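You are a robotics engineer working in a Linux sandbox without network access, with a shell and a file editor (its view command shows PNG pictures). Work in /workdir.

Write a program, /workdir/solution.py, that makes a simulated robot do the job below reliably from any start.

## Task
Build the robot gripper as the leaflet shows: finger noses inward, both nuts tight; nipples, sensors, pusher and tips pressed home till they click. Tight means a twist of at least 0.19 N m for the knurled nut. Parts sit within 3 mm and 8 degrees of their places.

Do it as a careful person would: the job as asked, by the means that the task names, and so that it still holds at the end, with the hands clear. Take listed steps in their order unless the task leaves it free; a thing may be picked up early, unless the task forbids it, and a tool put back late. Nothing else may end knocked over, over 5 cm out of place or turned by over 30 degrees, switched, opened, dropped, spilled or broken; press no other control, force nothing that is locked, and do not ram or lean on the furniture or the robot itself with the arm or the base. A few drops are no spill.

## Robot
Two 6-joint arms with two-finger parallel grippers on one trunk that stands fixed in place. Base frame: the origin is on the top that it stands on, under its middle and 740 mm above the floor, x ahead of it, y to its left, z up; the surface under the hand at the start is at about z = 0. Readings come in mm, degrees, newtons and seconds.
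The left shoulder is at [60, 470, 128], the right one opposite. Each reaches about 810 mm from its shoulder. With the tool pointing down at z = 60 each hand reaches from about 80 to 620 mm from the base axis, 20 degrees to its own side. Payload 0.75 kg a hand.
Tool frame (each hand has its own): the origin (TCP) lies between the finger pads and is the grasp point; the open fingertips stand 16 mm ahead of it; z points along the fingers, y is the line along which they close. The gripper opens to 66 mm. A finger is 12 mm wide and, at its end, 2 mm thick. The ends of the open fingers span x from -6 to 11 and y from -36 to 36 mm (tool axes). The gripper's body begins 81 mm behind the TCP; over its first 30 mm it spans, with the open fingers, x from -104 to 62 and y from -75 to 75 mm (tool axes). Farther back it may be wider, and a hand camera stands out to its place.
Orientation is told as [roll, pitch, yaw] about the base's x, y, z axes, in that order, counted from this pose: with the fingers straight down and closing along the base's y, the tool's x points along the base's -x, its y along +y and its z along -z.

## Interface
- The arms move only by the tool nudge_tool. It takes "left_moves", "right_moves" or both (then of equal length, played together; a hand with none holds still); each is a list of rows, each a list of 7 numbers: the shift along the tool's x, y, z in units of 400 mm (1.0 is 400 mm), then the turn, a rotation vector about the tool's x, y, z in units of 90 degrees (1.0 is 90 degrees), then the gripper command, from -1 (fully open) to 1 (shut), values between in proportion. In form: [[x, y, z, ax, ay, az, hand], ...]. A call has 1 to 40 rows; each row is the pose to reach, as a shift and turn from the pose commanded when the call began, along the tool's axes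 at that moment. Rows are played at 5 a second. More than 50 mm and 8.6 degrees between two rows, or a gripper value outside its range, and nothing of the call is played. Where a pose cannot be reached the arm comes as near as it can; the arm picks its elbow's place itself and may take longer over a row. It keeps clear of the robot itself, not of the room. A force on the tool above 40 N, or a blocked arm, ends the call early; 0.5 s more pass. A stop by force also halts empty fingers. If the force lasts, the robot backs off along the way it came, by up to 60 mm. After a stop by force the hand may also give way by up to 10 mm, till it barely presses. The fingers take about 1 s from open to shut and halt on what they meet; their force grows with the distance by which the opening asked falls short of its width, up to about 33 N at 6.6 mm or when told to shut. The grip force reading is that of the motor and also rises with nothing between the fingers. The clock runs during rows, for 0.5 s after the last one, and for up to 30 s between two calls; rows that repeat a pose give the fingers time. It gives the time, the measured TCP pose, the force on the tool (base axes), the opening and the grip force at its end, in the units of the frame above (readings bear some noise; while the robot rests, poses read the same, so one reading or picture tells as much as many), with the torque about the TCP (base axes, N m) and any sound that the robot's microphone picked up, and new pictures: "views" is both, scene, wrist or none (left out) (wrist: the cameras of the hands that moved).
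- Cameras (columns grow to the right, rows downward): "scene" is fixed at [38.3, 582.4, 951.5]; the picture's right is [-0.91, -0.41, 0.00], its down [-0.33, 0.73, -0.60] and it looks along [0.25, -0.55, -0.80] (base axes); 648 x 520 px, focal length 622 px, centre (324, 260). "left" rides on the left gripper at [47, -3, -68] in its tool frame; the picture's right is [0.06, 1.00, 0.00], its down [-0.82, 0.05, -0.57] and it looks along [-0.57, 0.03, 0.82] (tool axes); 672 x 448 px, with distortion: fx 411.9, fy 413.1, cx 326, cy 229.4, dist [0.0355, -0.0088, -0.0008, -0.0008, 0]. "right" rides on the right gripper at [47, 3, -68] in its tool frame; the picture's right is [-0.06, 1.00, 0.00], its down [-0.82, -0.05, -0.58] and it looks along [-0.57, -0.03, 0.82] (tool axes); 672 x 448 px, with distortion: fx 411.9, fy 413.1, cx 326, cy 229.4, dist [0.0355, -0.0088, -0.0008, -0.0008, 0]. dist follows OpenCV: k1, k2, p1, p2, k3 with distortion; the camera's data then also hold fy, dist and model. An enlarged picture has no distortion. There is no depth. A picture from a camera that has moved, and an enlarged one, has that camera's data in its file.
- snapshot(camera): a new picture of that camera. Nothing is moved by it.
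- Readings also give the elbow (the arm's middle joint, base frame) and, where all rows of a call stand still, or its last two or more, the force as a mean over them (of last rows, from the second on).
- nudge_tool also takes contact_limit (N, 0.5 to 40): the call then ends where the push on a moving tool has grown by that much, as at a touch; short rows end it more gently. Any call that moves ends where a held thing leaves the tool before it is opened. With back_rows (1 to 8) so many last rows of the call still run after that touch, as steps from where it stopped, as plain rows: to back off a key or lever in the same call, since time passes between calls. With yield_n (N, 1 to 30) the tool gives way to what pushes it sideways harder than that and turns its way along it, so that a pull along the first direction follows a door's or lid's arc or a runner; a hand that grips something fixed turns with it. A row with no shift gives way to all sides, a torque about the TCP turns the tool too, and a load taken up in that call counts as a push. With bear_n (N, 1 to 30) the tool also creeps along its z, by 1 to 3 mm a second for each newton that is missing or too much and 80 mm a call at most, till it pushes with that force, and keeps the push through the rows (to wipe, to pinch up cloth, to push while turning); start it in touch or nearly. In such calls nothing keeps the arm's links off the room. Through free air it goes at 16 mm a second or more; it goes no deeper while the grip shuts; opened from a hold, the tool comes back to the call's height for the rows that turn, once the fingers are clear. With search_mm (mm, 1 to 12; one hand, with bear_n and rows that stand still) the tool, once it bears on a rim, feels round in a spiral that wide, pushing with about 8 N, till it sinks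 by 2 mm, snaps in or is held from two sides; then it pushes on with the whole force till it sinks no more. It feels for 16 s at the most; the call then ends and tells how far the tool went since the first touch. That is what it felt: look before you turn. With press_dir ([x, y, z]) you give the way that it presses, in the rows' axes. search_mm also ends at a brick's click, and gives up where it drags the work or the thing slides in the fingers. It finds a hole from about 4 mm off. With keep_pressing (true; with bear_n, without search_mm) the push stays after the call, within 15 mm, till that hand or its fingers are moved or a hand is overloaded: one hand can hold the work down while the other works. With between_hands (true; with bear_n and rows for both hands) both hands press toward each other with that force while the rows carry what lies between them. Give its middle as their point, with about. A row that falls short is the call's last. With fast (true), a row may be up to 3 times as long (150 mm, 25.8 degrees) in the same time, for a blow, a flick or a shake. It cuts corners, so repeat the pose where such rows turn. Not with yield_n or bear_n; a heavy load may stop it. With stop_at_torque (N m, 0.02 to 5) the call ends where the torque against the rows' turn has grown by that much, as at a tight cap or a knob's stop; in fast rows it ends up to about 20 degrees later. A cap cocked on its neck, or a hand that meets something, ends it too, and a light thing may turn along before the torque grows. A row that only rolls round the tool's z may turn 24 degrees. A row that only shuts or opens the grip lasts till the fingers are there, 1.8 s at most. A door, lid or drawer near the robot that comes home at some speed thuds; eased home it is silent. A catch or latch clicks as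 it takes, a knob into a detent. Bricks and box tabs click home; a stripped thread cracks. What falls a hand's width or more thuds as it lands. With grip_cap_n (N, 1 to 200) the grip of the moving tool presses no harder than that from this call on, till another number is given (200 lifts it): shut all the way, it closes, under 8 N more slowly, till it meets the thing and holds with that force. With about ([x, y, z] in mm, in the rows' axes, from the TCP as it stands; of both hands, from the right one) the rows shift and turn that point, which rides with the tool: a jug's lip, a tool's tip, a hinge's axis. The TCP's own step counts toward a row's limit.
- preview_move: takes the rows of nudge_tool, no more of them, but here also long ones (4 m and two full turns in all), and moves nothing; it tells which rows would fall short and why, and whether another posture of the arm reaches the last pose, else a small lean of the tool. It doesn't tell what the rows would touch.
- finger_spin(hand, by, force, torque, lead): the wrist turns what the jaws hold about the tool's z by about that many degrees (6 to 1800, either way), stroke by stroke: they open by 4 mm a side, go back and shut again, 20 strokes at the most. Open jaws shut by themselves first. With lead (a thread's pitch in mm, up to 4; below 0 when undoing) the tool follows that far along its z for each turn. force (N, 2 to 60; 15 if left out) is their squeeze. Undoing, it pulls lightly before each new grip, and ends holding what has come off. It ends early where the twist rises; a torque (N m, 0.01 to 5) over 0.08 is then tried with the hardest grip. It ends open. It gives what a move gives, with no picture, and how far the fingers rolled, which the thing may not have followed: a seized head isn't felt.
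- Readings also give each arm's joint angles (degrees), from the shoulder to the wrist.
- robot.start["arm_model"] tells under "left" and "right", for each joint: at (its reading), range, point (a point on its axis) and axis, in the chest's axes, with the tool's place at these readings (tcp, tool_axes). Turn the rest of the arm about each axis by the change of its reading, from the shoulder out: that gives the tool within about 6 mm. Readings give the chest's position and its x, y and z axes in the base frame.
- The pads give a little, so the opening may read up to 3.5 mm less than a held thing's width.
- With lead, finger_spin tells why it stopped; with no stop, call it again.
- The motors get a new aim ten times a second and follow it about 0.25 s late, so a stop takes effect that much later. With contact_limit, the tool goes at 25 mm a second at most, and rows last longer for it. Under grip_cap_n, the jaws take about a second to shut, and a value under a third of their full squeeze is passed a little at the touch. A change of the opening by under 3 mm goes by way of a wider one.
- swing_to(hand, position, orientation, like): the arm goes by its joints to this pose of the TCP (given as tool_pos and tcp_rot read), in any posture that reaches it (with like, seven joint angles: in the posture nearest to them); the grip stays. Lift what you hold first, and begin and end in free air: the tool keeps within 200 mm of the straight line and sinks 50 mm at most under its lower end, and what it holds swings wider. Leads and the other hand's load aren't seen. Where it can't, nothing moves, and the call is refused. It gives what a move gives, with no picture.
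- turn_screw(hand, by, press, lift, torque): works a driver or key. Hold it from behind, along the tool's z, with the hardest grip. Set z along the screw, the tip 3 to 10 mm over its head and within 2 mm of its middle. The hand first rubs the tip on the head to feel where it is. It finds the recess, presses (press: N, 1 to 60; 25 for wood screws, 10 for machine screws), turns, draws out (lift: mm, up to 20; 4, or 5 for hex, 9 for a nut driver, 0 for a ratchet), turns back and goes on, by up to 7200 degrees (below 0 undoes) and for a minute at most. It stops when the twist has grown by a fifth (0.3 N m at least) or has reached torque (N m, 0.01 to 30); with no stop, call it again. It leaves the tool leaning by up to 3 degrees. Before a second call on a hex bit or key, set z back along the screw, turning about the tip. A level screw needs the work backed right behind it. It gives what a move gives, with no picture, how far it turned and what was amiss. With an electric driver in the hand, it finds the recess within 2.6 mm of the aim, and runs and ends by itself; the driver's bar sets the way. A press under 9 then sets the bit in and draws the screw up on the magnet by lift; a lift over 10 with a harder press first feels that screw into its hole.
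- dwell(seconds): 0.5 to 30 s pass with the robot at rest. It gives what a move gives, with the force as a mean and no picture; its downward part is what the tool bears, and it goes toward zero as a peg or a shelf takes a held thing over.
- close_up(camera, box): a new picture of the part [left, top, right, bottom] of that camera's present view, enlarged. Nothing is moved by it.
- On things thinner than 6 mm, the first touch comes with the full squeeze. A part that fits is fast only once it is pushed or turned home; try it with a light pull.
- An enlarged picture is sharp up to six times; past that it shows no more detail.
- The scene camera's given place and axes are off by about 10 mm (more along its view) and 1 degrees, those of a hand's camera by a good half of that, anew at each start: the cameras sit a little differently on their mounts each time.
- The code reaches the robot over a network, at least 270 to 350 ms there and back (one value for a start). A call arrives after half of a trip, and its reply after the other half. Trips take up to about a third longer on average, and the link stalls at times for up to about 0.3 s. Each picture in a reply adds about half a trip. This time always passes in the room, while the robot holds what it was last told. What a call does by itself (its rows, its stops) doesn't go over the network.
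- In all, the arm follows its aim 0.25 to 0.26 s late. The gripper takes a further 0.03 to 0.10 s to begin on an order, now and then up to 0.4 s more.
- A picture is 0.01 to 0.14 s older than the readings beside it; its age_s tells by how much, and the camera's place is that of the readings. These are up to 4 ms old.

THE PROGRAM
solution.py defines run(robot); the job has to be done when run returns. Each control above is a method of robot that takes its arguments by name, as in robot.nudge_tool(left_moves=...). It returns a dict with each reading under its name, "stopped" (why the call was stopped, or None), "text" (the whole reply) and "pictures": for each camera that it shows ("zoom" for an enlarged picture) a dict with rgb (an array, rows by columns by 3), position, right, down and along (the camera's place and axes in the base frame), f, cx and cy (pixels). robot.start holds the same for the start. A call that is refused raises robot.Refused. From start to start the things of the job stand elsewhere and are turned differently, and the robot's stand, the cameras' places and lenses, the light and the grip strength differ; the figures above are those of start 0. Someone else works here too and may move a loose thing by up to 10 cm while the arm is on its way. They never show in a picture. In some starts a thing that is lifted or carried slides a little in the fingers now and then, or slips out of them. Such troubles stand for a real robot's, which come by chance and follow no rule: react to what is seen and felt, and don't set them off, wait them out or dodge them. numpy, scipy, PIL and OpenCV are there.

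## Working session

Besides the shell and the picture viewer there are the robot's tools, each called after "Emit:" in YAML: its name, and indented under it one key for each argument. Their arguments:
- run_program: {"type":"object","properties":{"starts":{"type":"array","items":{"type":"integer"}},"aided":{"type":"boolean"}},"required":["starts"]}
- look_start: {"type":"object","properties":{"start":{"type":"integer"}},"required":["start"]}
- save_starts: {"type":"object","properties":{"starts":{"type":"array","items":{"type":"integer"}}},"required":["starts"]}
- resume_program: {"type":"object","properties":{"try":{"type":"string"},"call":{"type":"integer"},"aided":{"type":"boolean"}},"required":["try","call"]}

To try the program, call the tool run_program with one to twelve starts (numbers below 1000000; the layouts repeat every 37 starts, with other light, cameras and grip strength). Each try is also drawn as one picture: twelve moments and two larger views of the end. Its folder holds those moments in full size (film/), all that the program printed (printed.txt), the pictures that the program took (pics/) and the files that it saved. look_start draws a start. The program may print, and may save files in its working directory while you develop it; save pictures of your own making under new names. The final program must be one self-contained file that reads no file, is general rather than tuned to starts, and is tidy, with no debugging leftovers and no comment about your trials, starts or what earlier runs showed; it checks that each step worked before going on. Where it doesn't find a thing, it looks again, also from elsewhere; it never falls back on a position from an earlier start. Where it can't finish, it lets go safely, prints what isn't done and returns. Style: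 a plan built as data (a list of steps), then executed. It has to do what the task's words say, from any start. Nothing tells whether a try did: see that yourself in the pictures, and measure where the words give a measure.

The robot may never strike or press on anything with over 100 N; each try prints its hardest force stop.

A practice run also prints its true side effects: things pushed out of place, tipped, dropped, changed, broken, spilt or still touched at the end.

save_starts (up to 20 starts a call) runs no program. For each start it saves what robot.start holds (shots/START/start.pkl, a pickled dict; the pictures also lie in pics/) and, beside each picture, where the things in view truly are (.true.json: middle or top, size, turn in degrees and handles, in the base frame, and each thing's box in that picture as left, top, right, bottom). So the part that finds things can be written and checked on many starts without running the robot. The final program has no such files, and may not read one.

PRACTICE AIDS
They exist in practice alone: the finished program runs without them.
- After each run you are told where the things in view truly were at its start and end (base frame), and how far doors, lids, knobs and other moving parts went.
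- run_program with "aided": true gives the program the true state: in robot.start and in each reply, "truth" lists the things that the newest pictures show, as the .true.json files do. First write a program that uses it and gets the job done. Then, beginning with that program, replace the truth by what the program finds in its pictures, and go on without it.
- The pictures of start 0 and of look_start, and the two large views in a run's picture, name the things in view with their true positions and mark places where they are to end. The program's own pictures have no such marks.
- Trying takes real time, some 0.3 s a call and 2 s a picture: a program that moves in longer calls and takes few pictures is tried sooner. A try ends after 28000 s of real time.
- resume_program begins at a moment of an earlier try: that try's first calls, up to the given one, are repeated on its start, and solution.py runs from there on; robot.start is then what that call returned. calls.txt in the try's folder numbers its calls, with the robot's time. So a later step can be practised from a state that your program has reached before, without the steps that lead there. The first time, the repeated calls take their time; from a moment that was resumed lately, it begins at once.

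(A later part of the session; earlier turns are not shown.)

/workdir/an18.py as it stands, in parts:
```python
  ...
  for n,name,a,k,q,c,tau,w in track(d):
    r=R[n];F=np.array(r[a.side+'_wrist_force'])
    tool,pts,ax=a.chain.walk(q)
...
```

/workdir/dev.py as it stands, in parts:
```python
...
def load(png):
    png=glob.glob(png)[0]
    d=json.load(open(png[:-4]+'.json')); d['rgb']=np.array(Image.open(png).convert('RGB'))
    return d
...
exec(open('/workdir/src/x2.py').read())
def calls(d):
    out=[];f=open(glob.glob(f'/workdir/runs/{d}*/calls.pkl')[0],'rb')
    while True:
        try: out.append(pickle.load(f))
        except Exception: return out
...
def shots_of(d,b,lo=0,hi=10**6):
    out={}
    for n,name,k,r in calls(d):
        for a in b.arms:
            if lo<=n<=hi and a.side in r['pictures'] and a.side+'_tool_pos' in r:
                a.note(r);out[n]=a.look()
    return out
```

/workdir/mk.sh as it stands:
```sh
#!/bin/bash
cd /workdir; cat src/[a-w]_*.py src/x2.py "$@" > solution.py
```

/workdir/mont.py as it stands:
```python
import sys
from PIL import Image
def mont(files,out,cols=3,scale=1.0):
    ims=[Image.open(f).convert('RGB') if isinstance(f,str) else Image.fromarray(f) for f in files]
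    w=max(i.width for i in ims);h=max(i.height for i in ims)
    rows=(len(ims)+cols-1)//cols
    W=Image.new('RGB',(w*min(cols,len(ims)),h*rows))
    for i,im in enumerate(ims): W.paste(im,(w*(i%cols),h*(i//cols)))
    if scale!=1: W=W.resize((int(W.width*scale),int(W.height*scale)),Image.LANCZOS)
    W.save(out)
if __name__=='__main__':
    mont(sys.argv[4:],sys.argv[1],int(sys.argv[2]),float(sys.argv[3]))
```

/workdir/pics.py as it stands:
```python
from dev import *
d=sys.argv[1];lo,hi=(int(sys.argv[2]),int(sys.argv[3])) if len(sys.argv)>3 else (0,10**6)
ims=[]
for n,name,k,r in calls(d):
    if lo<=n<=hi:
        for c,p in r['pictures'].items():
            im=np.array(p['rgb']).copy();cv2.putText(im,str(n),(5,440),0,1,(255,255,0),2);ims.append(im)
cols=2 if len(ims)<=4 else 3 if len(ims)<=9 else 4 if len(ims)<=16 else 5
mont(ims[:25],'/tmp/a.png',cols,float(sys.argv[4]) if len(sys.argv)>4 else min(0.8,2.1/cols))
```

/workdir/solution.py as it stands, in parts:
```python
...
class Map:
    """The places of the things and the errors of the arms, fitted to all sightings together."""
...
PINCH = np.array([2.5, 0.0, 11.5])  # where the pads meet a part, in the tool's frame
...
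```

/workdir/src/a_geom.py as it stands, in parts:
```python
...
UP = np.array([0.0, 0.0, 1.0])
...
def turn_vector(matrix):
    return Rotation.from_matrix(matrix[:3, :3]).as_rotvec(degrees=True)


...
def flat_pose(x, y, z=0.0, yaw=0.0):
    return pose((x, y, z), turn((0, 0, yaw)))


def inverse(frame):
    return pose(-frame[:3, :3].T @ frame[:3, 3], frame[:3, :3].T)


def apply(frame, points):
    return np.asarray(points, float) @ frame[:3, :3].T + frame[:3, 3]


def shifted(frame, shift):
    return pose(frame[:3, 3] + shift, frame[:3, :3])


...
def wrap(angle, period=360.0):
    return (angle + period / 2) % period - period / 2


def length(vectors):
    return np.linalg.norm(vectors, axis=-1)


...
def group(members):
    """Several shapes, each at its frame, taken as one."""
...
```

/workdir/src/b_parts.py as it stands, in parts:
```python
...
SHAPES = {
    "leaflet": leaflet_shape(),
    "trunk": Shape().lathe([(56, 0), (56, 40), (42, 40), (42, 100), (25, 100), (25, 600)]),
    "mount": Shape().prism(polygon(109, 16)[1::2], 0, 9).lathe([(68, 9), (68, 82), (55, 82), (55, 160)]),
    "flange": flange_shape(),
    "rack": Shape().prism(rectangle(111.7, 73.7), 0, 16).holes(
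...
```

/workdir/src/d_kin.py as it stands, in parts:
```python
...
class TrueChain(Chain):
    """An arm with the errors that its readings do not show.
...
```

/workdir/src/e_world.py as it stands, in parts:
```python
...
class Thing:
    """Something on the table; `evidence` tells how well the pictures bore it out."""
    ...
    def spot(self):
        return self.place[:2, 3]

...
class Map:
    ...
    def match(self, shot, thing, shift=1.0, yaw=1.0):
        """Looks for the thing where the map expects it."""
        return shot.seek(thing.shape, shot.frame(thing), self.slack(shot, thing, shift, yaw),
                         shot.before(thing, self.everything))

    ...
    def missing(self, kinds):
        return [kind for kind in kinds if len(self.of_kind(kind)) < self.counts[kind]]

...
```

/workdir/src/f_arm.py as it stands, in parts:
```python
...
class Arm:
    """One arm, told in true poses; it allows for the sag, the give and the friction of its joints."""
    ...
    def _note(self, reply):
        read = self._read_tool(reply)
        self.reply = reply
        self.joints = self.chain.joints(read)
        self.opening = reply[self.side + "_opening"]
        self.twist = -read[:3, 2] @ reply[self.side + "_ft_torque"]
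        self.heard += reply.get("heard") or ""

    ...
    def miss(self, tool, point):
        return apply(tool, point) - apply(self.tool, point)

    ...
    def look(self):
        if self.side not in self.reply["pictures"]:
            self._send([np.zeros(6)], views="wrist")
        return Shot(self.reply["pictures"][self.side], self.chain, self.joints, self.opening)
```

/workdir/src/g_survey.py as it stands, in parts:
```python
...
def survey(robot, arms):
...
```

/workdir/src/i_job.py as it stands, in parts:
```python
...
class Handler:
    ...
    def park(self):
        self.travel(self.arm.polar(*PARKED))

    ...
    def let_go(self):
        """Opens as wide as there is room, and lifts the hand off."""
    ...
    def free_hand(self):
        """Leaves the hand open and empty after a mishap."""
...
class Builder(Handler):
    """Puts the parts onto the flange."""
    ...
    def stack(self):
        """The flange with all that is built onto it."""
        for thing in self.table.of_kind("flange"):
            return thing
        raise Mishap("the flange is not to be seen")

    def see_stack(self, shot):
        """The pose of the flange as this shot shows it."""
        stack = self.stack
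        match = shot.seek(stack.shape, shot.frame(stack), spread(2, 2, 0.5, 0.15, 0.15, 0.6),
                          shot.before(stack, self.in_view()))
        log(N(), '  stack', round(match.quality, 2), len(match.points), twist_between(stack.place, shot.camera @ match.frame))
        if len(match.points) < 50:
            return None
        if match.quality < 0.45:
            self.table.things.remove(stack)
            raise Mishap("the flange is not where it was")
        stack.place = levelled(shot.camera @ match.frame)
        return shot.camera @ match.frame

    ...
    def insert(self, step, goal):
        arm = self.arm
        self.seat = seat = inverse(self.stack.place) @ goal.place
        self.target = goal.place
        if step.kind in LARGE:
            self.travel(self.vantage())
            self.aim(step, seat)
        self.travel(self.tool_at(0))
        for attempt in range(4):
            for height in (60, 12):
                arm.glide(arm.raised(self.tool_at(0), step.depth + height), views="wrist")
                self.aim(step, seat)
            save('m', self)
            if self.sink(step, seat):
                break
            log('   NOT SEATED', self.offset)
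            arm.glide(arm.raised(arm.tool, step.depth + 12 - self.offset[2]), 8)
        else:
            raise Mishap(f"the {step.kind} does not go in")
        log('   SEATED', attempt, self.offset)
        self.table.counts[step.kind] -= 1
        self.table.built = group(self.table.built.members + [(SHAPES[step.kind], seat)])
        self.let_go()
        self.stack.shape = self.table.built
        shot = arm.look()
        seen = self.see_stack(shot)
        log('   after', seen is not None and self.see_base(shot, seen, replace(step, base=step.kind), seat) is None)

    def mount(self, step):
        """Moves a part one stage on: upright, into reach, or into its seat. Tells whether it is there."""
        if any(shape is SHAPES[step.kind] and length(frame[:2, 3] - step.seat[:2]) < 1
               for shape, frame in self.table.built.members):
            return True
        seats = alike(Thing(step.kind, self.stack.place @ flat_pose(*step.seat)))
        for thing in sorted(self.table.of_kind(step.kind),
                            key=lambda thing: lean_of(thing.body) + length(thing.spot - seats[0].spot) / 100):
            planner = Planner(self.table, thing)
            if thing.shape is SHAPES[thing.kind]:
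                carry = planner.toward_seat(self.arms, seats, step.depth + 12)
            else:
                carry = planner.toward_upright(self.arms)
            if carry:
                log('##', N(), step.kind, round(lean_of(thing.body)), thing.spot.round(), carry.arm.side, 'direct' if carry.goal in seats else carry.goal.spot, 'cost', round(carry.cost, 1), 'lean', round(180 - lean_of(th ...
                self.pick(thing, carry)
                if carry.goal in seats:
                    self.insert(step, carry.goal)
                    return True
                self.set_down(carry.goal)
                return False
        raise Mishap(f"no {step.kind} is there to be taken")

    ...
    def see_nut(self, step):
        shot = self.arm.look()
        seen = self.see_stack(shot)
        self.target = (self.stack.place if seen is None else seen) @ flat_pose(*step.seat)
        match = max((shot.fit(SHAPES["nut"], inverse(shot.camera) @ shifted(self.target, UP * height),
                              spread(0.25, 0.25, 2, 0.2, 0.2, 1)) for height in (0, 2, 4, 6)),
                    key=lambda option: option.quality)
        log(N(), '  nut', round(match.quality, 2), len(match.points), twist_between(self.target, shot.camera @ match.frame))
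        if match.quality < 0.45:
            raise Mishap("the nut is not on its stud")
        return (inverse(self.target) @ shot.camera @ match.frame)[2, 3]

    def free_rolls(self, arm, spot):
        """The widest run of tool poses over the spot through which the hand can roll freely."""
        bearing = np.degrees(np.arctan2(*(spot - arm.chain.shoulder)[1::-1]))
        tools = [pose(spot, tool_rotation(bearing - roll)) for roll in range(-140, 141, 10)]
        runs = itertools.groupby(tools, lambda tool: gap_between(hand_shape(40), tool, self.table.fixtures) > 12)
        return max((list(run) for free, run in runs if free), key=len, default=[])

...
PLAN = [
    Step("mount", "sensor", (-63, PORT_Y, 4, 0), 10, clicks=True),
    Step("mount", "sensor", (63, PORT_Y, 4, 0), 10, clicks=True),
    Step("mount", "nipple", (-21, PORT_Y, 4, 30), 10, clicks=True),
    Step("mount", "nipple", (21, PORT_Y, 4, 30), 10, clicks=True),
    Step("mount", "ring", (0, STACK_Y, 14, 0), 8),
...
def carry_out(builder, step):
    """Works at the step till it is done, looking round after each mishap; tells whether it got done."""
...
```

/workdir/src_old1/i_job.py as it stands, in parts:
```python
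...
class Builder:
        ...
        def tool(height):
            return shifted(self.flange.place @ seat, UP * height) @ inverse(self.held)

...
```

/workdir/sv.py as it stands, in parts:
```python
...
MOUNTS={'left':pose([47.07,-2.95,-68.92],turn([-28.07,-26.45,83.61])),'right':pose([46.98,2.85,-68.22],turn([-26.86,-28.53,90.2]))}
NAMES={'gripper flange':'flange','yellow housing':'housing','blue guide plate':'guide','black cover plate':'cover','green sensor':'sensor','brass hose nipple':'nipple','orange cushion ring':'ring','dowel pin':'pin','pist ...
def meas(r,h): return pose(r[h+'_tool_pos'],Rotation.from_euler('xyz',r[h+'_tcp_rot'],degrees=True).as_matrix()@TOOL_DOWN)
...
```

```bash
cd /workdir && python3 - <<'EOF'
p='/workdir/src/i_job.py';s=open(p).read()
s=s.replace('''        self.table.built = group(self.table.built.members + [(SHAPES[step.kind], seat)])
        self.let_go()
        self.stack.shape = self.table.built
''','''        self.build_on(step.kind, seat)
        self.let_go()
''')
s=s.replace('''    def see_stack(self, shot):''','''    def built_without(self, kind, spot):
        return [(shape, frame) for shape, frame in self.table.built.members
                if shape is not SHAPES[kind] or length(frame[:2, 3] - spot[:2]) > 1]

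    def build_on(self, kind, seat):
        self.table.built = group(self.built_without(kind, seat[:2, 3]) + [(SHAPES[kind], seat)])
        self.stack.shape = self.table.built

    def see_stack(self, shot):''')
s=s.replace('''        if any(shape is SHAPES[step.kind] and length(frame[:2, 3] - step.seat[:2]) < 1
               for shape, frame in self.table.built.members):
''','''        if len(self.built_without(step.kind, step.seat)) < len(self.table.built.members):
''')
s=s.replace('''        return (inverse(self.target) @ shot.camera @ match.frame)[2, 3]
''','''        height = (inverse(self.target) @ shot.camera @ match.frame)[2, 3]
        self.build_on("nut", shifted(flat_pose(*step.seat), UP * height))
        return height
''')
open(p,'w').write(s)
EOF
cat > src/x2.py <<'EOF'

import pickle,time,os,traceback
np.set_printoptions(precision=2,suppress=True,linewidth=200,legacy='1.25')
_LF={};_SPY=[None]
def _log(name,a):
    if name not in _LF: _LF[name]=open(name,'w')
    print(' '.join(' '.join(str(x) for x in a).split()),file=_LF[name],flush=True)
def log(*a): _log('log.txt',a)
def log2(*a): _log('log2.txt',a)
def N(): return _SPY[0].n if _SPY[0] else 0
NAMES={'gripper flange':'flange','dowel pin':'pin','orange cushion ring':'ring','yellow housing':'housing','piston':'piston','blue guide plate':'guide','jaw slide':'slide','black cover plate':'cover','gripper finger':'finger','brass hose nipple':'nipple','green sensor':'sensor','knurled nut':'nut','white pusher':'pusher','red finger tip':'tip','pin holder':'rack'}
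class Spy:
    def __init__(s,robot,n=0): s._r=robot;s.start=robot.start;s.Refused=robot.Refused;s.n=n;s.f=open('calls.pkl','wb');_SPY[0]=s;s.b=None;s.told=[];s.truth=[];s.np=0
    def __getattr__(s,name):
        def call(**k):
            r=getattr(s._r,name)(**k);s.n+=1
            d=dict(r);d['pictures']={c:{**p,'rgb':cv2.imencode('.png',np.asarray(p['rgb']))[1]} for c,p in r['pictures'].items()}
            pickle.dump((s.n,name,k,d),s.f);s.f.flush()
            if r.get('heard') and r['heard']!='snap': log(s.n,'HEARD',r['heard'])
            if r.get('truth') and r['pictures']: s.truth=r['truth'];s.odd()
            return r
        return call
    def odd(s):
        if not s.b: return
        known=[(k,apply(t.place@f,sh.middle)) for t in s.b.table.things for sh,f in t.shape.members for k in SHAPES if SHAPES[k] is sh]
        for t in s.truth:
            k=NAMES.get(t['name']);c=np.array(t['centre'])
            if k and not (s.b.part and s.b.part.kind==k) and not any(kk==k and length(p-c)<6 for kk,p in known+s.told):
                s.told.append((k,c));log(s.n,'TRUTH odd',k,c,'yaw',t['yaw'],'tilt',t['tilt'])
def truth_of(step):
    T=_SPY[0].truth;fl=[t for t in T if t['name']=='gripper flange']
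    if fl:
        F=flat_pose(*fl[0]['centre'][:2],0,fl[0]['yaw']);want=apply(flat_pose(*step.seat),SHAPES[step.kind].middle)
        c=[(length(d),d.round(1),t['tilt'],wrap(t['yaw']-fl[0]['yaw'])) for t in T if NAMES.get(t['name'])==step.kind for d in [apply(inverse(F),t['centre'])-want]]
        if c: log('  TRUE',step.kind,*min(c,key=lambda x:x[0])[1:],'flange',fl[0]['centre'],fl[0]['yaw'])
def _kind(sh): return next(k for k in SHAPES if SHAPES[k] is sh)
def _pack(t): return t and (t.kind,t.place,[(_kind(sh),f) for sh,f in t.shape.members],t.evidence)
def _shape(m): return SHAPES[m[0][0]] if len(m)==1 and np.allclose(m[0][1],np.eye(4)) else group([(SHAPES[k],f) for k,f in m])
def _unpack(p): return p and Thing(p[0],p[1],_shape(p[2]),p[3])
def save(name,b):
    t=b.table
    pickle.dump(dict(arm=b.arms.index(b.arm),part=_pack(b.part),held=b.held,width=b.width,n=N(),counts=t.counts,built=[(_kind(sh),f) for sh,f in t.built.members],cov=t.covariance[:36,:36],
      arms=[{**{k:getattr(a,k) for k in('side','sign','asked','ways','joints','opening','aim','gripped','load','heard')},'err':a.chain.errors,'mount':a.chain.given_mount} for a in b.arms],things=[_pack(x) for x in t.things],fixtures=[_pack(x) for x in t.fixtures]),open('%s%d.pkl'%(name,N()),'wb'))
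def restore(name,robot):
    d=pickle.load(open(name,'rb'));arms=[];robot=Spy(robot,d['n']) if robot else None
    for e in d['arms']:
        a=Arm.__new__(Arm);a.__dict__.update(e);a.robot=robot;a.chain=TrueChain((60,470*a.sign,128),e['mount']);a.reply=dict(pictures={},clock=0);arms.append(a)
    t=Map(a.chain for a in arms)
    for a in arms: a.chain.errors=a.err
    t.things=[_unpack(x) for x in d['things']];t.fixtures=[_unpack(x) for x in d['fixtures']];t.counts=d['counts'];t.built=_shape(d['built']);t.covariance=d['cov']
    b=Builder(arms,t);b.held=d['held'];b.arm=arms[d['arm']];b.part=_unpack(d['part']);b.width=d['width']
    if robot: robot.b=b
    return b
def st(arm,tag,goal=None):
    r=arm.reply;h=arm.side;b=_SPY[0].b;p=b.held[:3,3] if b.part else PINCH
    log(N(),h[0],tag,'miss' if goal is not None else 'pos',(-arm.miss(goal,p) if goal is not None else arm.tool[:3,3]).round(1),turn_vector(arm.tool@inverse(goal)).round(1) if goal is not None else '','F',r[h+'_wrist_force'],'open',arm.opening,r['stopped'] or '',r.get('heard',''))
def go(b,first=0,last=99):
    for i,step in list(enumerate(PLAN))[first:last]:
        log('=== STEP',i,step.action,step.kind,'call',N(),'t',b.arm.reply.get('clock'));save('s',b)
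        if not carry_out(b,step): log('FAILED',i);print('FAILED',i);break
        truth_of(step)
    else: log('ALL DONE')
    b.free_hand();b.park()
def fresh(robot):
    robot=Spy(robot);arms=[Arm(robot,'left'),Arm(robot,'right')];t=time.process_time();table=survey(robot,arms)
    log('SURVEY missing',table.missing(table.counts),round(time.process_time()-t),[(t.kind,t.spot.round(),round(t.evidence,1)) for t in table.things])
    robot.b=Builder(arms,table);return robot.b
EOF
python3 - <<'EOF'
p='/workdir/dev.py';s=open(p).read()
a=s.index('def calls(d)')
s=s[:a]+'''def rundir(d): return glob.glob(f'/workdir/runs/{d}' if '_' in d else f'/workdir/runs/{d}*')[0]
def calls(d,lo=0,hi=10**6):
    out=[];f=open(rundir(d)+'/calls.pkl','rb')
    while True:
        try: c=pickle.load(f)
        except Exception: return out
        if c[0]>hi: return out
        if c[0]>=lo:
            for p in c[3]['pictures'].values():
                if np.ndim(p['rgb'])<3: p['rgb']=cv2.imdecode(p['rgb'],1)
            out.append(c)
class Replay:
    def __init__(s,d,start): s.c=calls(d,0,70);s.i=0;s.start=pickle.load(open(f'/workdir/shots/{start}/start.pkl','rb'));s.Refused=KeyError
    def __getattr__(s,name):
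        def call(**k):
            n,nm,kk,r=s.c[s.i];s.i+=1;assert nm==name,(n,nm,name);return r
        return call
def shots_of(d,b,lo=0,hi=10**6):
    out={}
    for n,name,k,r in calls(d,lo,hi):
        for a in b.arms:
            if a.side in r['pictures'] and a.side+'_tool_pos' in r:
                a._note(r);out[n]=a.look()
    return out
log=print
'''
open(p,'w').write(s)
p='/workdir/pics.py';s=open(p).read()
s=s.replace("calls(d):","calls(d,lo,hi):");open(p,'w').write(s)
EOF
cat > dry.py <<'EOF'
from dev import *
r=Replay(sys.argv[1],int(sys.argv[1].split('start')[1]));arms=[Arm(r,'left'),Arm(r,'right')];t=time.time();table=survey(r,arms)
print(round(time.time()-t),table.missing(table.counts),[(t.kind,t.spot.round(),round(t.evidence,1)) for t in table.things])
b=Builder(arms,table);save('/tmp/dry',b)
def pick(thing,carry): table.things.remove(thing)
def insert(step,goal): b.build_on(step.kind,inverse(b.stack.place)@goal.place)
b.pick=pick;b.insert=insert;b.set_down=table.things.append
for step in PLAN:
    t=time.time()
    while step.action=='mount' and not b.mount(step): pass
    if time.time()-t>3: print('   took',round(time.time()-t))
EOF
python3 dry.py 010_start19 | tr -s ' '
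```

```text
60 [] [('cover', array([370., 339.]), 0.0), ('guide', array([265., 292.]), 0.0), ('flange', array([250., 94.]), 0.0), ('housing', array([101., 305.]), 0.0), ('rack', array([192., -96.]), 0.0), ('pin', array([ 417., -257.]), 1.9), ('pin', array([329., 223.]), 1.8), ('nipple', array([ 341., -284.]), 3.3), ('nipple', array([ 250., -227.]), 3.3), ('sensor', array([171., 157.]), 2.1), ('sensor', array([334., 166.]), 2.3), ('pusher', array([ 332., -224.]), 1.7), ('tip', array([ 418., -123.]), 3.0), ('nut', array([ 358., -143.]), 3.4), ('finger', array([293., -52.]), 3.5), ('nut', array([345., 88.]), 2.8), ('tip', array([391., -16.]), 2.7), ('slide', array([347., -89.]), 4.1), ('ring', array([ 85., -95.]), 3.9), ('slide', array([135., 96.]), 4.0), ('finger', array([128., 165.]), 3.5), ('piston', array([ 94., -17.]), 3.6)]
## 0 sensor 0 [171. 157.] left direct cost 3.3 lean 0 joints [-70. 8. 121. 0. 51. -60.] [-63. 10. 116. 0. 53. -31.]
## 0 sensor 0 [334. 166.] left direct cost 3.1 lean 0 joints [-48. 20. 102. 0. 58. -2.] [-70. 29. 87. 0. 64. -8.]
## 0 nipple 0 [ 250. -227.] right [168. -12.] cost 7.1 lean 0 joints [ 52. 4. 126. 0. 50. 10.] [ 77. 30. 85. 0. 64. -13.]
## 0 nipple 0 [168. -12.] left direct cost 4.5 lean 0 joints [-77. 34. 78. 0. 68. 13.] [-66. 16. 108. 0. 56. -4.]
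 took 4
## 0 nipple 0 [ 341. -284.] right direct cost 6.6 lean 10 joints [ 36. 4. 127. -6. 40. 28.] [75. 42. 64. -3. 65. 18.]
## 0 ring 0 [ 85. -95.] left direct cost 8.0 lean 0 joints [-87. 52. 48. 0. 80. -35.] [-61. 23. 96. 0. 60. 1.]
 took 7
## 0 pin 0 [329. 223.] left direct cost 2.8 lean 0 joints [-42. 13. 113. 0. 54. -45.] [-58. 17. 105. 0. 57. 19.]
## 0 pin 0 [ 417. -257.] right direct cost 3.7 lean 10 joints [ 31. 15. 110. -0. 45. 1.] [ 67. 41. 65. 4. 65. -23.]
## 0 housing 0 [101. 305.] left direct cost 2.5 lean 0 joints [-77. -21. 153. 0. 48. 63.] [-61. 22. 96. 0. 62. 31.]
## 0 piston 0 [ 94. -17.] left direct cost 5.2 lean 10 joints [-82. 30. 85. -10. 61. 71.] [-60. 15. 104. -0. 51. 2.]
## 0 guide 0 [265. 292.] left direct cost 3.2 lean 0 joints [-41. -0. 134. 0. 46. 36.] [-61. 21. 94. 0. 64. 31.]
## 0 slide 0 [135. 96.] left direct cost 2.8 lean 0 joints [-79. 15. 109. 0. 55. 8.] [-58. 15. 101. 0. 64. -56.]
## 0 slide 0 [347. -89.] right direct cost 5.6 lean 10 joints [56. 27. 92. -9. 55. 49.] [ 67. 41. 58. 4. 72. -22.]
## 0 cover 0 [370. 339.] left direct cost 3.4 lean 0 joints [-23. 10. 121. 0. 49. 73.] [-61. 20. 93. 0. 66. 31.]
## 0 pusher 0 [ 332. -224.] right direct cost 5.0 lean 20 joints [ 31. 17. 113. 24. 57. -116.] [69. 39. 60. 2. 60. -5.]
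## 0 nut 0 [345. 88.] left direct cost 2.1 lean 0 joints [-54. 31. 85. 0. 64. 127.] [-55. 8. 107. 0. 65. 7.]
## 0 nut 0 [ 358. -143.] right direct cost 2.7 lean 10 joints [ 49. 21. 103. -5. 47. 24.] [67. 31. 72. -2. 67. 10.]
## 0 finger 0 [128. 165.] left direct cost 2.4 lean 0 joints [-78. 4. 125. 0. 51. 116.] [-58. 13. 98. 0. 69. 34.]
## 0 finger 0 [293. -52.] right [ 300. -144.] cost 6.7 lean 0 joints [ 61. 31. 83. 0. 66. -40.] [ 54. 18. 104. 0. 58. -96.]
## 0 finger 0 [ 300. -144.] right direct cost 4.0 lean 20 joints [ 64. 19. 105. -23. 59. 106.] [ 66. 33. 69. 9. 60. -26.]
 took 5
## 0 tip 0 [391. -16.] left direct cost 5.0 lean 20 joints [-51. 44. 65. -16. 57. 48.] [-59. 2. 111. -2. 48. 4.]
## 0 tip 0 [ 418. -123.] right direct cost 4.8 lean 20 joints [44. 25. 99. 2. 36. -5.] [70. 34. 63. -5. 64. 13.]
```

```bash
cd /workdir && cat > /tmp/full.py <<'EOF'
def run(robot):
    go(fresh(robot))
EOF
cp /tmp/full.py full.py; ./mk.sh full.py
```

```text
(no output)
```

Emit:
run_program:
  starts: [19,10,1,6]
  aided: true

```text
start 19: the program ran to its end; ended at 701 s after 307 calls; force stops 0; side effects: none; picture: runs/034_start19/film.png
truly, at the start (base frame, mm): gripper flange middle [248.0, 96.0, 37.0], turned -92.0 degrees; dowel pin middle [326.0, 224.0, 15.0], turned -102.0 degrees; dowel pin middle [416.0, -255.0, 15.0], turned 9.0 degrees; orange cushion ring middle [83.0, -94.0, 5.0], turned 15.0 degrees; yellow housing middle [98.0, 306.0, 12.0], turned 40.0 degrees; piston middle [93.0, -16.0, 24.0], turned -175.0 degrees; blue guide plate middle [262.0, 294.0, 7.0], turned 103.0 degrees; jaw slide middle [133.0, 97.0, 18.0], turned 3.0 degrees; jaw slide middle [345.0, -87.0, 18.0], turned -169.0 degrees; black cover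 plate middle [366.0, 341.0, 5.0], turned -96.0 degrees; gripper finger middle [121.0, 167.0, 24.0], turned 166.0 degrees; gripper finger middle [292.0, -55.0, 24.0], turned -79.0 degrees; brass hose nipple middle [249.0, -226.0, 17.0], turned 12.0 degrees; brass hose nipple middle [340.0, -282.0, 17.0], turned 103.0 degrees; green sensor middle [332.0, 168.0, 18.0], turned -4.0 degrees; green sensor middle [169.0, 158.0, 18.0], turned 165.0 degrees
truly, at the end (base frame, mm): gripper flange middle [248.0, 96.0, 37.0], turned -92.0 degrees; dowel pin middle [326.0, 224.0, 15.0], turned -102.0 degrees; dowel pin middle [416.0, -255.0, 15.0], turned 9.0 degrees; orange cushion ring middle [83.0, -94.0, 5.0], turned 15.0 degrees; yellow housing middle [98.0, 306.0, 12.0], turned 40.0 degrees; piston middle [93.0, -16.0, 24.0], turned -175.0 degrees; blue guide plate middle [262.0, 294.0, 7.0], turned 103.0 degrees; jaw slide middle [133.0, 97.0, 18.0], turned 3.0 degrees; jaw slide middle [345.0, -87.0, 18.0], turned -169.0 degrees; black cover plate middle [366.0, 341.0, 5.0], turned -96.0 degrees; gripper finger middle [121.0, 167.0, 24.0], turned 166.0 degrees; gripper finger middle [292.0, -55.0, 24.0], turned -79.0 degrees; brass hose nipple middle [407.0, -485.0, 9.0], turned 75.0 degrees; brass hose nipple middle [217.0, 118.0, 21.0], turned -152.0 degrees; green sensor middle [214.0, 34.0, 22.0], turned -18.0 degrees; green sensor middle [218.0, 160.0, 22.0], turned 140.0 degrees
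mount nipple: the nipple is not where it was
mount nipple: the nipple is not where it was
mount nipple: the nipple is not where it was
mount nipple: a move was refused (it found no way there; nothing moved)
mount nipple: a move was refused (it found no way there; nothing moved)
FAILED 3

start 10: the program ran to its end; ended at 1229 s after 604 calls; force stops 0; side effects: none; picture: runs/034_start10/film.png
truly, at the start (base frame, mm): gripper flange middle [197.0, 44.0, 37.0], turned -12.0 degrees; dowel pin middle [343.0, -1.0, 15.0], turned -135.0 degrees; dowel pin middle [171.0, -109.0, 15.0], turned 28.0 degrees; orange cushion ring middle [425.0, -469.0, 5.0], turned -104.0 degrees; yellow housing middle [428.0, -71.0, 12.0], turned 87.0 degrees; piston middle [422.0, -341.0, 24.0], turned 30.0 degrees; blue guide plate middle [55.0, 291.0, 7.0], turned -159.0 degrees; jaw slide middle [376.0, -208.0, 18.0], turned 82.0 degrees; jaw slide middle [248.0, -355.0, 18.0], turned -116.0 degrees; black cover plate middle [277.0, 299.0, 5.0], turned -60.0 degrees; gripper finger middle [184.0, -313.0, 24.0], turned 93.0 degrees; gripper finger middle [165.0, -248.0, 24.0], turned 120.0 degrees; brass hose nipple middle [120.0, -57.0, 17.0], turned -111.0 degrees; brass hose nipple middle [364.0, -413.0, 17.0], turned 5.0 degrees; green sensor middle [76.0, -349.0, 18.0], turned -53.0 degrees; green sensor middle [526.0, -293.0, 18.0], turned 173.0 degrees
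truly, at the end (base frame, mm): gripper flange middle [212.0, 37.0, 37.0], turned -11.0 degrees; dowel pin middle [258.0, 51.0, 18.0], turned -89.0 degrees; dowel pin middle [175.0, 67.0, 18.0], turned 94.0 degrees; orange cushion ring middle [216.0, 59.0, 19.0], turned -162.0 degrees; yellow housing middle [159.0, -81.0, 25.0], turned -105.0 degrees; piston middle [422.0, -341.0, 24.0], turned 30.0 degrees; blue guide plate middle [55.0, 291.0, 7.0], turned -159.0 degrees; jaw slide middle [376.0, -208.0, 18.0], turned 82.0 degrees; jaw slide middle [248.0, -355.0, 18.0], turned -116.0 degrees; black cover plate middle [277.0, 299.0, 5.0], turned -60.0 degrees; gripper finger middle [184.0, -313.0, 24.0], turned 93.0 degrees; gripper finger middle [165.0, -248.0, 24.0], turned 120.0 degrees; brass hose nipple middle [186.0, 9.0, 21.0], turned -11.0 degrees; brass hose nipple middle [227.0, 2.0, 21.0], turned -9.0 degrees; green sensor middle [268.0, -6.0, 23.0], turned -135.0 degrees; green sensor middle [144.0, 17.0, 23.0], turned -116.0 degrees
mount housing: the flange is not where it was
mount housing: the housing is not where it was
mount housing: no housing is there to be taken
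mount housing: no housing is there to be taken
mount housing: no housing is there to be taken
mount housing: no housing is there to be taken
mount housing: no housing is there to be taken
mount housing: no housing is there to be taken
FAILED 7

start 1: the program ran to its end; ended at 1826 s after 870 calls; force stops 0; side effects: none; picture: runs/034_start1/film.png
truly, at the start (base frame, mm): gripper flange middle [364.0, 141.0, 37.0], turned -81.0 degrees; dowel pin middle [224.0, -345.0, 15.0], turned 19.0 degrees; dowel pin middle [507.0, -287.0, 15.0], turned -9.0 degrees; orange cushion ring middle [468.0, 14.0, 5.0], turned 8.0 degrees; yellow housing middle [181.0, 148.0, 12.0], turned 92.0 degrees; piston middle [149.0, -13.0, 24.0], turned -124.0 degrees; blue guide plate middle [400.0, 382.0, 7.0], turned 85.0 degrees; jaw slide middle [449.0, -67.0, 18.0], turned -15.0 degrees; jaw slide middle [309.0, 7.0, 18.0], turned 31.0 degrees; black cover plate middle [233.0, 342.0, 5.0], turned -163.0 degrees; gripper finger middle [339.0, -202.0, 24.0], turned 5.0 degrees; gripper finger middle [468.0, 160.0, 24.0], turned -161.0 degrees; brass hose nipple middle [580.0, -210.0, 17.0], turned -66.0 degrees; brass hose nipple middle [186.0, -143.0, 17.0], turned -65.0 degrees; green sensor middle [554.0, -116.0, 18.0], turned -51.0 degrees; green sensor middle [255.0, 102.0, 18.0], turned 158.0 degrees
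truly, at the end (base frame, mm): gripper flange middle [359.0, 144.0, 37.0], turned -82.0 degrees; yellow housing middle [380.0, 148.0, 26.0], turned 98.0 degrees; blue guide plate middle [381.0, 148.0, 45.0], turned 99.0 degrees; black cover plate middle [381.0, 148.0, 56.0], turned 99.0 degrees; gripper finger middle [385.0, 121.0, 86.0], turned 98.0 degrees; gripper finger middle [377.0, 176.0, 86.0], turned -81.0 degrees; brass hose nipple middle [330.0, 119.0, 21.0], turned 38.0 degrees; brass hose nipple middle [324.0, 160.0, 21.0], turned -21.0 degrees; green sensor middle [337.0, 77.0, 22.0], turned -13.0 degrees; green sensor middle [318.0, 202.0, 22.0], turned -161.0 degrees; knurled nut middle [392.0, 74.0, 70.0], turned 4.0 degrees; knurled nut middle [370.0, 221.0, 70.0], turned -139.0 degrees; white pusher middle [380.0, 148.0, 72.0], turned -17.0 degrees; red finger tip middle [384.0, 128.0, 112.0], turned 68.0 degrees; red finger tip middle [378.0, 169.0, 112.0], turned -164.0 degrees; pin holder middle [290.0, -95.0, 8.0], turned -90.0 degrees
mount cover: the part slipped out of the fingers

start 6: the program ran to its end; ended at 1792 s after 895 calls; force stops 0; side effects: none; picture: runs/034_start6/film.png
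truly, at the start (base frame, mm): gripper flange middle [309.0, 82.0, 37.0], turned -17.0 degrees; dowel pin middle [489.0, -115.0, 15.0], turned -143.0 degrees; dowel pin middle [365.0, -82.0, 15.0], turned -104.0 degrees; orange cushion ring middle [140.0, -310.0, 5.0], turned -83.0 degrees; yellow housing middle [43.0, 278.0, 12.0], turned 44.0 degrees; piston middle [153.0, 46.0, 24.0], turned -102.0 degrees; blue guide plate middle [341.0, 445.0, 7.0], turned 118.0 degrees; jaw slide middle [245.0, -427.0, 18.0], turned 9.0 degrees; jaw slide middle [364.0, -30.0, 18.0], turned 11.0 degrees; black cover plate middle [347.0, 234.0, 5.0], turned 152.0 degrees; gripper finger middle [160.0, -229.0, 24.0], turned -148.0 degrees; gripper finger middle [583.0, -145.0, 24.0], turned 119.0 degrees; brass hose nipple middle [205.0, -300.0, 17.0], turned 136.0 degrees; brass hose nipple middle [451.0, 97.0, 17.0], turned -21.0 degrees; green sensor middle [339.0, -137.0, 18.0], turned 169.0 degrees; green sensor middle [303.0, -43.0, 18.0], turned 160.0 degrees
truly, at the end (base frame, mm): gripper flange middle [306.0, 90.0, 37.0], turned -18.0 degrees; yellow housing middle [312.0, 112.0, 26.0], turned 162.0 degrees; blue guide plate middle [313.0, 112.0, 45.0], turned 162.0 degrees; black cover plate middle [312.0, 111.0, 56.0], turned 163.0 degrees; gripper finger middle [285.0, 121.0, 86.0], turned -18.0 degrees; gripper finger middle [340.0, 103.0, 86.0], turned 162.0 degrees; brass hose nipple middle [316.0, 53.0, 21.0], turned 102.0 degrees; brass hose nipple middle [276.0, 66.0, 21.0], turned 103.0 degrees; green sensor middle [356.0, 41.0, 22.0], turned 155.0 degrees; green sensor middle [236.0, 78.0, 23.0], turned 166.0 degrees; knurled nut middle [383.0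, 89.0, 70.0], turned -139.0 degrees; knurled nut middle [242.0, 133.0, 70.0], turned -81.0 degrees; white pusher middle [312.0, 111.0, 72.0], turned -157.0 degrees; red finger tip middle [292.0, 119.0, 112.0], turned -81.0 degrees; red finger tip middle [333.0, 105.0, 112.0], turned -6.0 degrees; pin holder middle [240.0, -145.0, 8.0], turned -90.0 degrees
```

```bash
cd /workdir; for d in runs/034*; do echo $d; grep -E '!!|NOT SEATED|FAILED|ALL DONE|HEARD|TRUTH|TIGHT|SLID|forget|looked|detour' $d/log.txt | cut -c1-170 | head -24; done
```

```text
runs/034_start1
65 TRUTH odd pin [ 507. -287. 15.] yaw -9.0 tilt 0
65 TRUTH odd guide [400. 382. 7.] yaw 85.0 tilt 0
65 TRUTH odd finger [468. 160. 24.] yaw -161.0 tilt 0
65 TRUTH odd nipple [ 580. -210. 17.] yaw -66.0 tilt 0
detour [30. 30. 30. 30. 30. 30. 30. 30. 30. 28. 12. 22.]
306 TRUTH odd pin [379. 185. 18.] yaw -43.0 tilt 1
351 TRUTH odd guide [386. 143. 45.] yaw 99.0 tilt 0
410 TRUTH odd flange [364. 140. 37.] yaw -81.0 tilt 0
410 TRUTH odd pin [392. 102. 18.] yaw -45.0 tilt 0
410 TRUTH odd ring [385. 143. 19.] yaw 52.0 tilt 0
!! 414 the part slipped out of the fingers [233.92 345.63 58.55] 844.1
418 TRUTH odd cover [234. 343. 5.] yaw -164.0 tilt 0
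424 looked round [] [('cover', array([229., 346.]), 0), ('flange', array([361., 146.]), 0)]
NOT SEATED [1.18 0.27 8.65]
NOT SEATED [1.39 0.77 7.16]
526 held 0.56 96 [ 0.4 0.87 -0.26 -0.85 0.45 -0. ] SLID 0.89 96 [-0.01 0.03 -3.96 0.03 -0.02 -0. ]
547 TRUTH odd nipple [329. 156. 21.] yaw -21.0 tilt 0
581 TRUTH odd piston [384. 145. 48.] yaw -97.0 tilt 0
581 TRUTH odd sensor [320. 198. 22.] yaw -160.0 tilt 0
TIGHT [0. 0. 0. 0. 0. 0. 0. 0. 0.32]
646 TRUTH odd cover [383. 147. 56.] yaw 100.0 tilt 0
TIGHT [0. 0. 0. 0. 0. 0. 0.07 0.07 0.36]
729 TRUTH odd flange [359. 144. 37.] yaw -82.0 tilt 0
729 TRUTH odd pin [387. 106. 18.] yaw -45.0 tilt 0
runs/034_start10
66 TRUTH odd ring [ 425. -469. 5.] yaw -104.0 tilt 0
66 TRUTH odd nipple [ 364. -413. 17.] yaw 5.0 tilt 0
78 TRUTH odd sensor [ 450. -536. 18.] yaw -158.0 tilt 0
155 HEARD pop
219 TRUTH odd housing [432. -28. 12.] yaw 86.0 tilt 0
231 HEARD pop
232 held 0.23 333 [-0.44 -0.45 -0.27 -0.15 1.03 0.05] SLID 0.26 302 [-1.08 0.15 6.57 0.27 1.91 0.07]
234 held 0.14 337 [-0.09 0.13 -0.38 0.11 0.44 -0.05] SLID 0.19 320 [-0.16 0.32 4.1 -0.09 0.09 -0.25]
235 TRUTH odd flange [212. 37. 37.] yaw -11.0 tilt 0
235 TRUTH odd pin [258. 51. 18.] yaw -89.0 tilt 0
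235 TRUTH odd pin [175. 67. 18.] yaw 94.0 tilt 0
235 TRUTH odd ring [216. 59. 19.] yaw -162.0 tilt 0
235 TRUTH odd nipple [186. 9. 21.] yaw -11.0 tilt 0
235 TRUTH odd nipple [227. 2. 21.] yaw -9.0 tilt 0
235 TRUTH odd sensor [268. -7. 23.] yaw -148.0 tilt 7
235 TRUTH odd sensor [144. 17. 22.] yaw -110.0 tilt 0
!! 235 the flange is not where it was [205.28 48.94 79. ] 474.1
238 held 0.15 329 [-0.46 0.15 -0.49 -0.02 0.6 0.38] SLID 0.2 356 [-0.48 -0.11 -5.12 0.11 1.61 0.15]
244 HEARD pop
245 TRUTH odd housing [159. -81. 25.] yaw -105.0 tilt 171
!! 245 the housing is not where it was [182.3 -17.34 45.67] 494.9
256 looked round ['housing'] [('flange', array([212., 35.]), 0)]
266 looked round ['housing'] [('flange', array([212., 35.]), 0)]
275 looked round ['housing'] [('flange', array([212., 35.]), 0)]
runs/034_start19
65 TRUTH odd flange [248. 96. 37.] yaw -92.0 tilt 0
65 TRUTH odd pin [326. 224. 15.] yaw -102.0 tilt 0
65 TRUTH odd pin [ 416. -255. 15.] yaw 9.0 tilt 0
65 TRUTH odd ring [ 83. -94. 5.] yaw 15.0 tilt 0
65 TRUTH odd piston [ 93. -16. 24.] yaw -175.0 tilt 0
65 TRUTH odd guide [262. 294. 7.] yaw 103.0 tilt 0
65 TRUTH odd slide [133. 97. 18.] yaw 3.0 tilt 0
65 TRUTH odd slide [345. -87. 18.] yaw -169.0 tilt 0
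65 TRUTH odd cover [366. 341. 5.] yaw -96.0 tilt 0
65 TRUTH odd finger [121. 167. 24.] yaw 166.0 tilt 0
65 TRUTH odd finger [292. -55. 24.] yaw -79.0 tilt 0
65 TRUTH odd nipple [ 249. -226. 17.] yaw 12.0 tilt 0
65 TRUTH odd nipple [ 340. -282. 17.] yaw 103.0 tilt 0
65 TRUTH odd sensor [332. 168. 18.] yaw -4.0 tilt 0
65 TRUTH odd sensor [169. 158. 18.] yaw 165.0 tilt 0
81 TRUTH odd sensor [218. 160. 22.] yaw 140.0 tilt 0
100 TRUTH odd sensor [214. 34. 22.] yaw -18.0 tilt 0
121 TRUTH odd nipple [182. -22. 9.] yaw 159.0 tilt 90
!! 121 the nipple is not where it was [180.95 -36.91 58.19] 242.6
forget nipple [ 348. -290.] [0.37]
forget tip [ 425. -129.] [0.13]
forget nut [ 366. -147.] [0.35]
forget pusher [ 339. -230.] [0.43 0.32]
132 looked round ['nipple'] [('nipple', array([ 353., -285.]), 0), ('flange', array([258., 98.]), 0)]
runs/034_start6
65 TRUTH odd slide [ 245. -427. 18.] yaw 9.0 tilt 0
65 TRUTH odd finger [ 583. -145. 24.] yaw 119.0 tilt 0
81 HEARD pop
87 TRUTH odd nut [ 488. -279. 9.] yaw -140.0 tilt 0
246 held 0.28 37 [ 0.03 0.19 -0.03 0.13 0.03 -0. ] SLID 0.5 33 [-0.09 -2.41 -2.54 -2.21 0.4 0.02]
358 TRUTH odd nut [ 375. -388. 9.] yaw 155.0 tilt 0
401 held 0.75 178 [-0.26 -0.19 -0.82 -0.36 0.26 0.52] SLID 0.8 178 [-0.62 -0.26 -1.95 -0.44 -0.26 0.88]
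411 held 0.6 174 [-0.48 0.06 -0.42 0.06 0.3 -0.32] SLID 0.64 178 [-0.64 -0.12 -1.55 -0.23 -0.43 -0.36]
533 TRUTH odd sensor [358. 34. 22.] yaw 155.0 tilt 0
541 TRUTH odd flange [307. 85. 37.] yaw -18.0 tilt 0
541 TRUTH odd pin [354. 93. 18.] yaw -87.0 tilt 0
541 TRUTH odd slide [346. 96. 60.] yaw 162.0 tilt 0
541 TRUTH odd cover [314. 106. 57.] yaw 162.0 tilt 0
541 TRUTH odd nipple [317. 48. 21.] yaw 101.0 tilt 0
541 TRUTH odd nipple [277. 61. 21.] yaw 102.0 tilt 0
TIGHT [0. 0. 0. 0. 0. 0. 0.03 0.32]
660 TRUTH odd nut [384. 84. 74.] yaw 49.0 tilt 0
TIGHT [0. 0. 0. 0. 0. 0. 0. 0.28 0.27]
736 TRUTH odd nut [383. 89. 70.] yaw -139.0 tilt 0
760 held 0.7 252 [ 0.34 0.38 -0.67 0.48 0.08 0.38] SLID 0.75 253 [ 0.71 0.07 -1.86 -0.12 0.38 -0.21]
780 held 0.63 286 [-0.66 -1.48 0.99 -0.78 0.58 0.23] SLID 0.81 283 [-0.39 -0.28 2.38 -1.05 0.14 1.01]
detour [25. 12. 17. 30. 30. 30. 30. 30. 30. 30. 30. 30.]
798 held 0.78 318 [-0.55 -0.07 -1.52 -0.31 0.33 0.25] SLID 0.81 318 [-0.68 0.13 -2.53 -0.59 0.48 0.33]
836 held 0.77 69 [ 0.17 0.24 -0.46 -0.2 0.27 -0. ] SLID 0.85 72 [-0.05 -0.23 -1.84 0.19 -0.12 0.01]
```

```bash
cd /workdir && sed -n '1,14p' runs/034_start10/log.txt | cut -c1-200; echo ...; awk '/STEP 3/,/STEP 4/' runs/034_start10/log.txt | cut -c1-200 | tail -16; awk '/STEP 7/,/looked round/' runs/034_start10/log.txt | grep -v TRUTH | cut -c1-200
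```

```text
SURVEY missing [] 51 [('cover', array([279., 297.]), 0.0), ('housing', array([426., -75.]), 0.0), ('flange', array([197., 43.]), 0.0), ('rack', array([ 237., -197.]), 0.0), ('guide', array([ 57., 291.
=== STEP 0 mount sensor call 63 t 50.4
## 63 sensor 0 [ 71. -350.] right [ 444. -540.] cost 7.0 lean 12 joints [ 86. -21. 154. -1. 59. -3.] [-11. 24. 96. 1. 71. 4.]
66 TRUTH odd ring [ 425. -469. 5.] yaw -104.0 tilt 0
66 TRUTH odd nipple [ 364. -413. 17.] yaw 5.0 tilt 0
66 seen sensor 0.65 145 [ 0.89 0.02 -0.16 -0.03 0.01 0.55]
68 r at part miss [ 0.5 0.7 -0.4] [-0.4 -0.1 -0.1] F [-0.3, 0.4, 2.9] open 27.9
69 r shut miss [ 0.5 0.2 -1.1] [-0.4 -0. -0.1] F [-0.7, 2.7, 3.0] open 12.7
70 held 0.73 107 [ 0.06 -0.78 -0.07 -0.23 -0.24 -0. ]
73 held 0.71 107 [-0.02 -0.02 -0.13 -0.13 0.09 0. ]
75 r on table miss [-1.4 -0.1 0.5] [-0. 0.3 -0.1] F [-0.2, -1.5, 6.2] open 12.7
77 r open pos [ 449. -542. 28.5] F [4.4, -1.6, -0.6] open 29.4
78 TRUTH odd sensor [ 450. -536. 18.] yaw -158.0 tilt 0
78 seen sensor 0.62 143 [ 0.38 -0.49 0.1 -0.02 -0. 0.01]
...
148 stack 0.86 860 [ 0.19 -0.01 -0.34 0.04 -0.03 -0.02]
149 r level 7 miss [ 0. -0.9 -0.7] [-0.4 0. 0.1] F [2.0, 3.5, 2.3] open 15.5
150 r level 3 miss [-0.3 -0.2 0.2] [-0. 0. 0.1] F [0.9, 3.0, 1.6] open 15.5
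151 r level -4 miss [-0.1 0.5 3.1] [ 0.4 -0.1 0.1] F [0.9, 1.7, 2.9] open 15.5
152 r rubbed miss [-0.5 -0.8 -3.4] [ 0.1 -0.2 0.1] F [0.5, -0.1, 0.7] open 15.5
153 r down miss [-0.3 -0.3 1.8] [ 0.2 -0.3 0.1] F [1.8, 2.7, 3.2] open 15.5
154 r pressed 10 miss [-0.1 -0.4 0.1] [ 0.4 -0.3 0.1] F [3.9, 10.0, 12.1] open 15.5 snap
154 held 0.88 121 [-0.16 0.33 0.03 0.46 0.16 0.05]
SEATED 0 [ 0.04 -0.01 0.16]
155 HEARD pop
156 r open pos [209.9 7.7 31.6] F [0.4, 2.6, -2.4] open 22.6
157 stack 0.8 964 [-0.11 0.01 -0.06 -0.11 0.03 -0.03]
157 base 0.95 115 [-0.06 0.28 0.05 -0.16 -0.41 0.29]
after False
TRUE nipple [-0.2 -0.2 1.5] 0 0.0 flange [197.0, 43.0, 37.0] -13.0
=== STEP 4 mount ring call 157 t 315.7
=== STEP 7 mount housing call 215 t 434.1
## 215 housing 0 [426. -75.] right direct cost 4.9 lean 0 joints [ 47. 44. 61. 0. 75. -39.] [ 75. 45. 55. 0. 80. -92.]
219 seen housing 0.65 313 [ 1.01 0.91 0.37 0. 0.03 -0.26]
221 r at part miss [-2.5 -3. -3.6] [-0.5 0.7 -0.1] F [-5.7, -4.8, 1.6] open 59.5
224 r at part miss [-1.2 -0.4 -2.3] [-0.2 0.2 -0.2] F [-0.6, -1.4, 2.1] open 59.5
227 r at part miss [-0.9 -0.3 -1.8] [-0.3 0.3 0.1] F [1.9, 3.6, 2.2] open 59.5
228 r shut miss [-0.3 -1.1 -2.2] [-0.3 0.3 0.1] F [2.3, 4.3, 4.6] open 45.6
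229 held 0.22 339 [-0.9 0.16 0.32 -0.02 0.61 0.24]
231 HEARD pop
232 held 0.23 333 [-0.44 -0.45 -0.27 -0.15 1.03 0.05] SLID 0.26 302 [-1.08 0.15 6.57 0.27 1.91 0.07]
232 stack 0.0 0 [ 2.95 -2.31 -1.57 -0.45 -0.64 -1.2 ]
234 held 0.14 337 [-0.09 0.13 -0.38 0.11 0.44 -0.05] SLID 0.19 320 [-0.16 0.32 4.1 -0.09 0.09 -0.25]
234 stack 0.82 180 [-1.82 -1.62 0.16 0.05 0. -2.26]
235 held 0.22 330 [ 0.37 0.04 -0.08 -0.02 0.06 0.44]
235 stack 0.35 171 [-2.03 -0.67 0.09 -0.01 -0.01 2.61]
!! 235 the flange is not where it was [205.28 48.94 79. ] 474.1
238 held 0.15 329 [-0.46 0.15 -0.49 -0.02 0.6 0.38] SLID 0.2 356 [-0.48 -0.11 -5.12 0.11 1.61 0.15]
240 r on table miss [0.3 6.6 3.5] [ 1.5 -0.4 -0.1] F [-2.1, -1.6, 22.5] open 45.3
241 r on table miss [0.2 6.6 3.4] [ 1.6 -0.3 0. ] F [-2.1, 0.1, 22.4] open 45.6
242 r on table miss [0.2 6.6 3.4] [ 1.6 -0.3 0.1] F [-1.4, 8.9, 24.1] open 45.6
244 HEARD pop
244 r open pos [184.6 -6.6 29.9] F [0.2, -3.1, 0.3] open 61.4 pop
245 seen housing 0.31 490 [ 0.66 4.87 -0.08 0.01 0.03 -3.35]
!! 245 the housing is not where it was [182.3 -17.34 45.67] 494.9
256 looked round ['housing'] [('flange', array([212., 35.]), 0)]
```

```bash
cd /workdir && python3 pics.py 034_start10 208 246
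```

```text
(no output)
```

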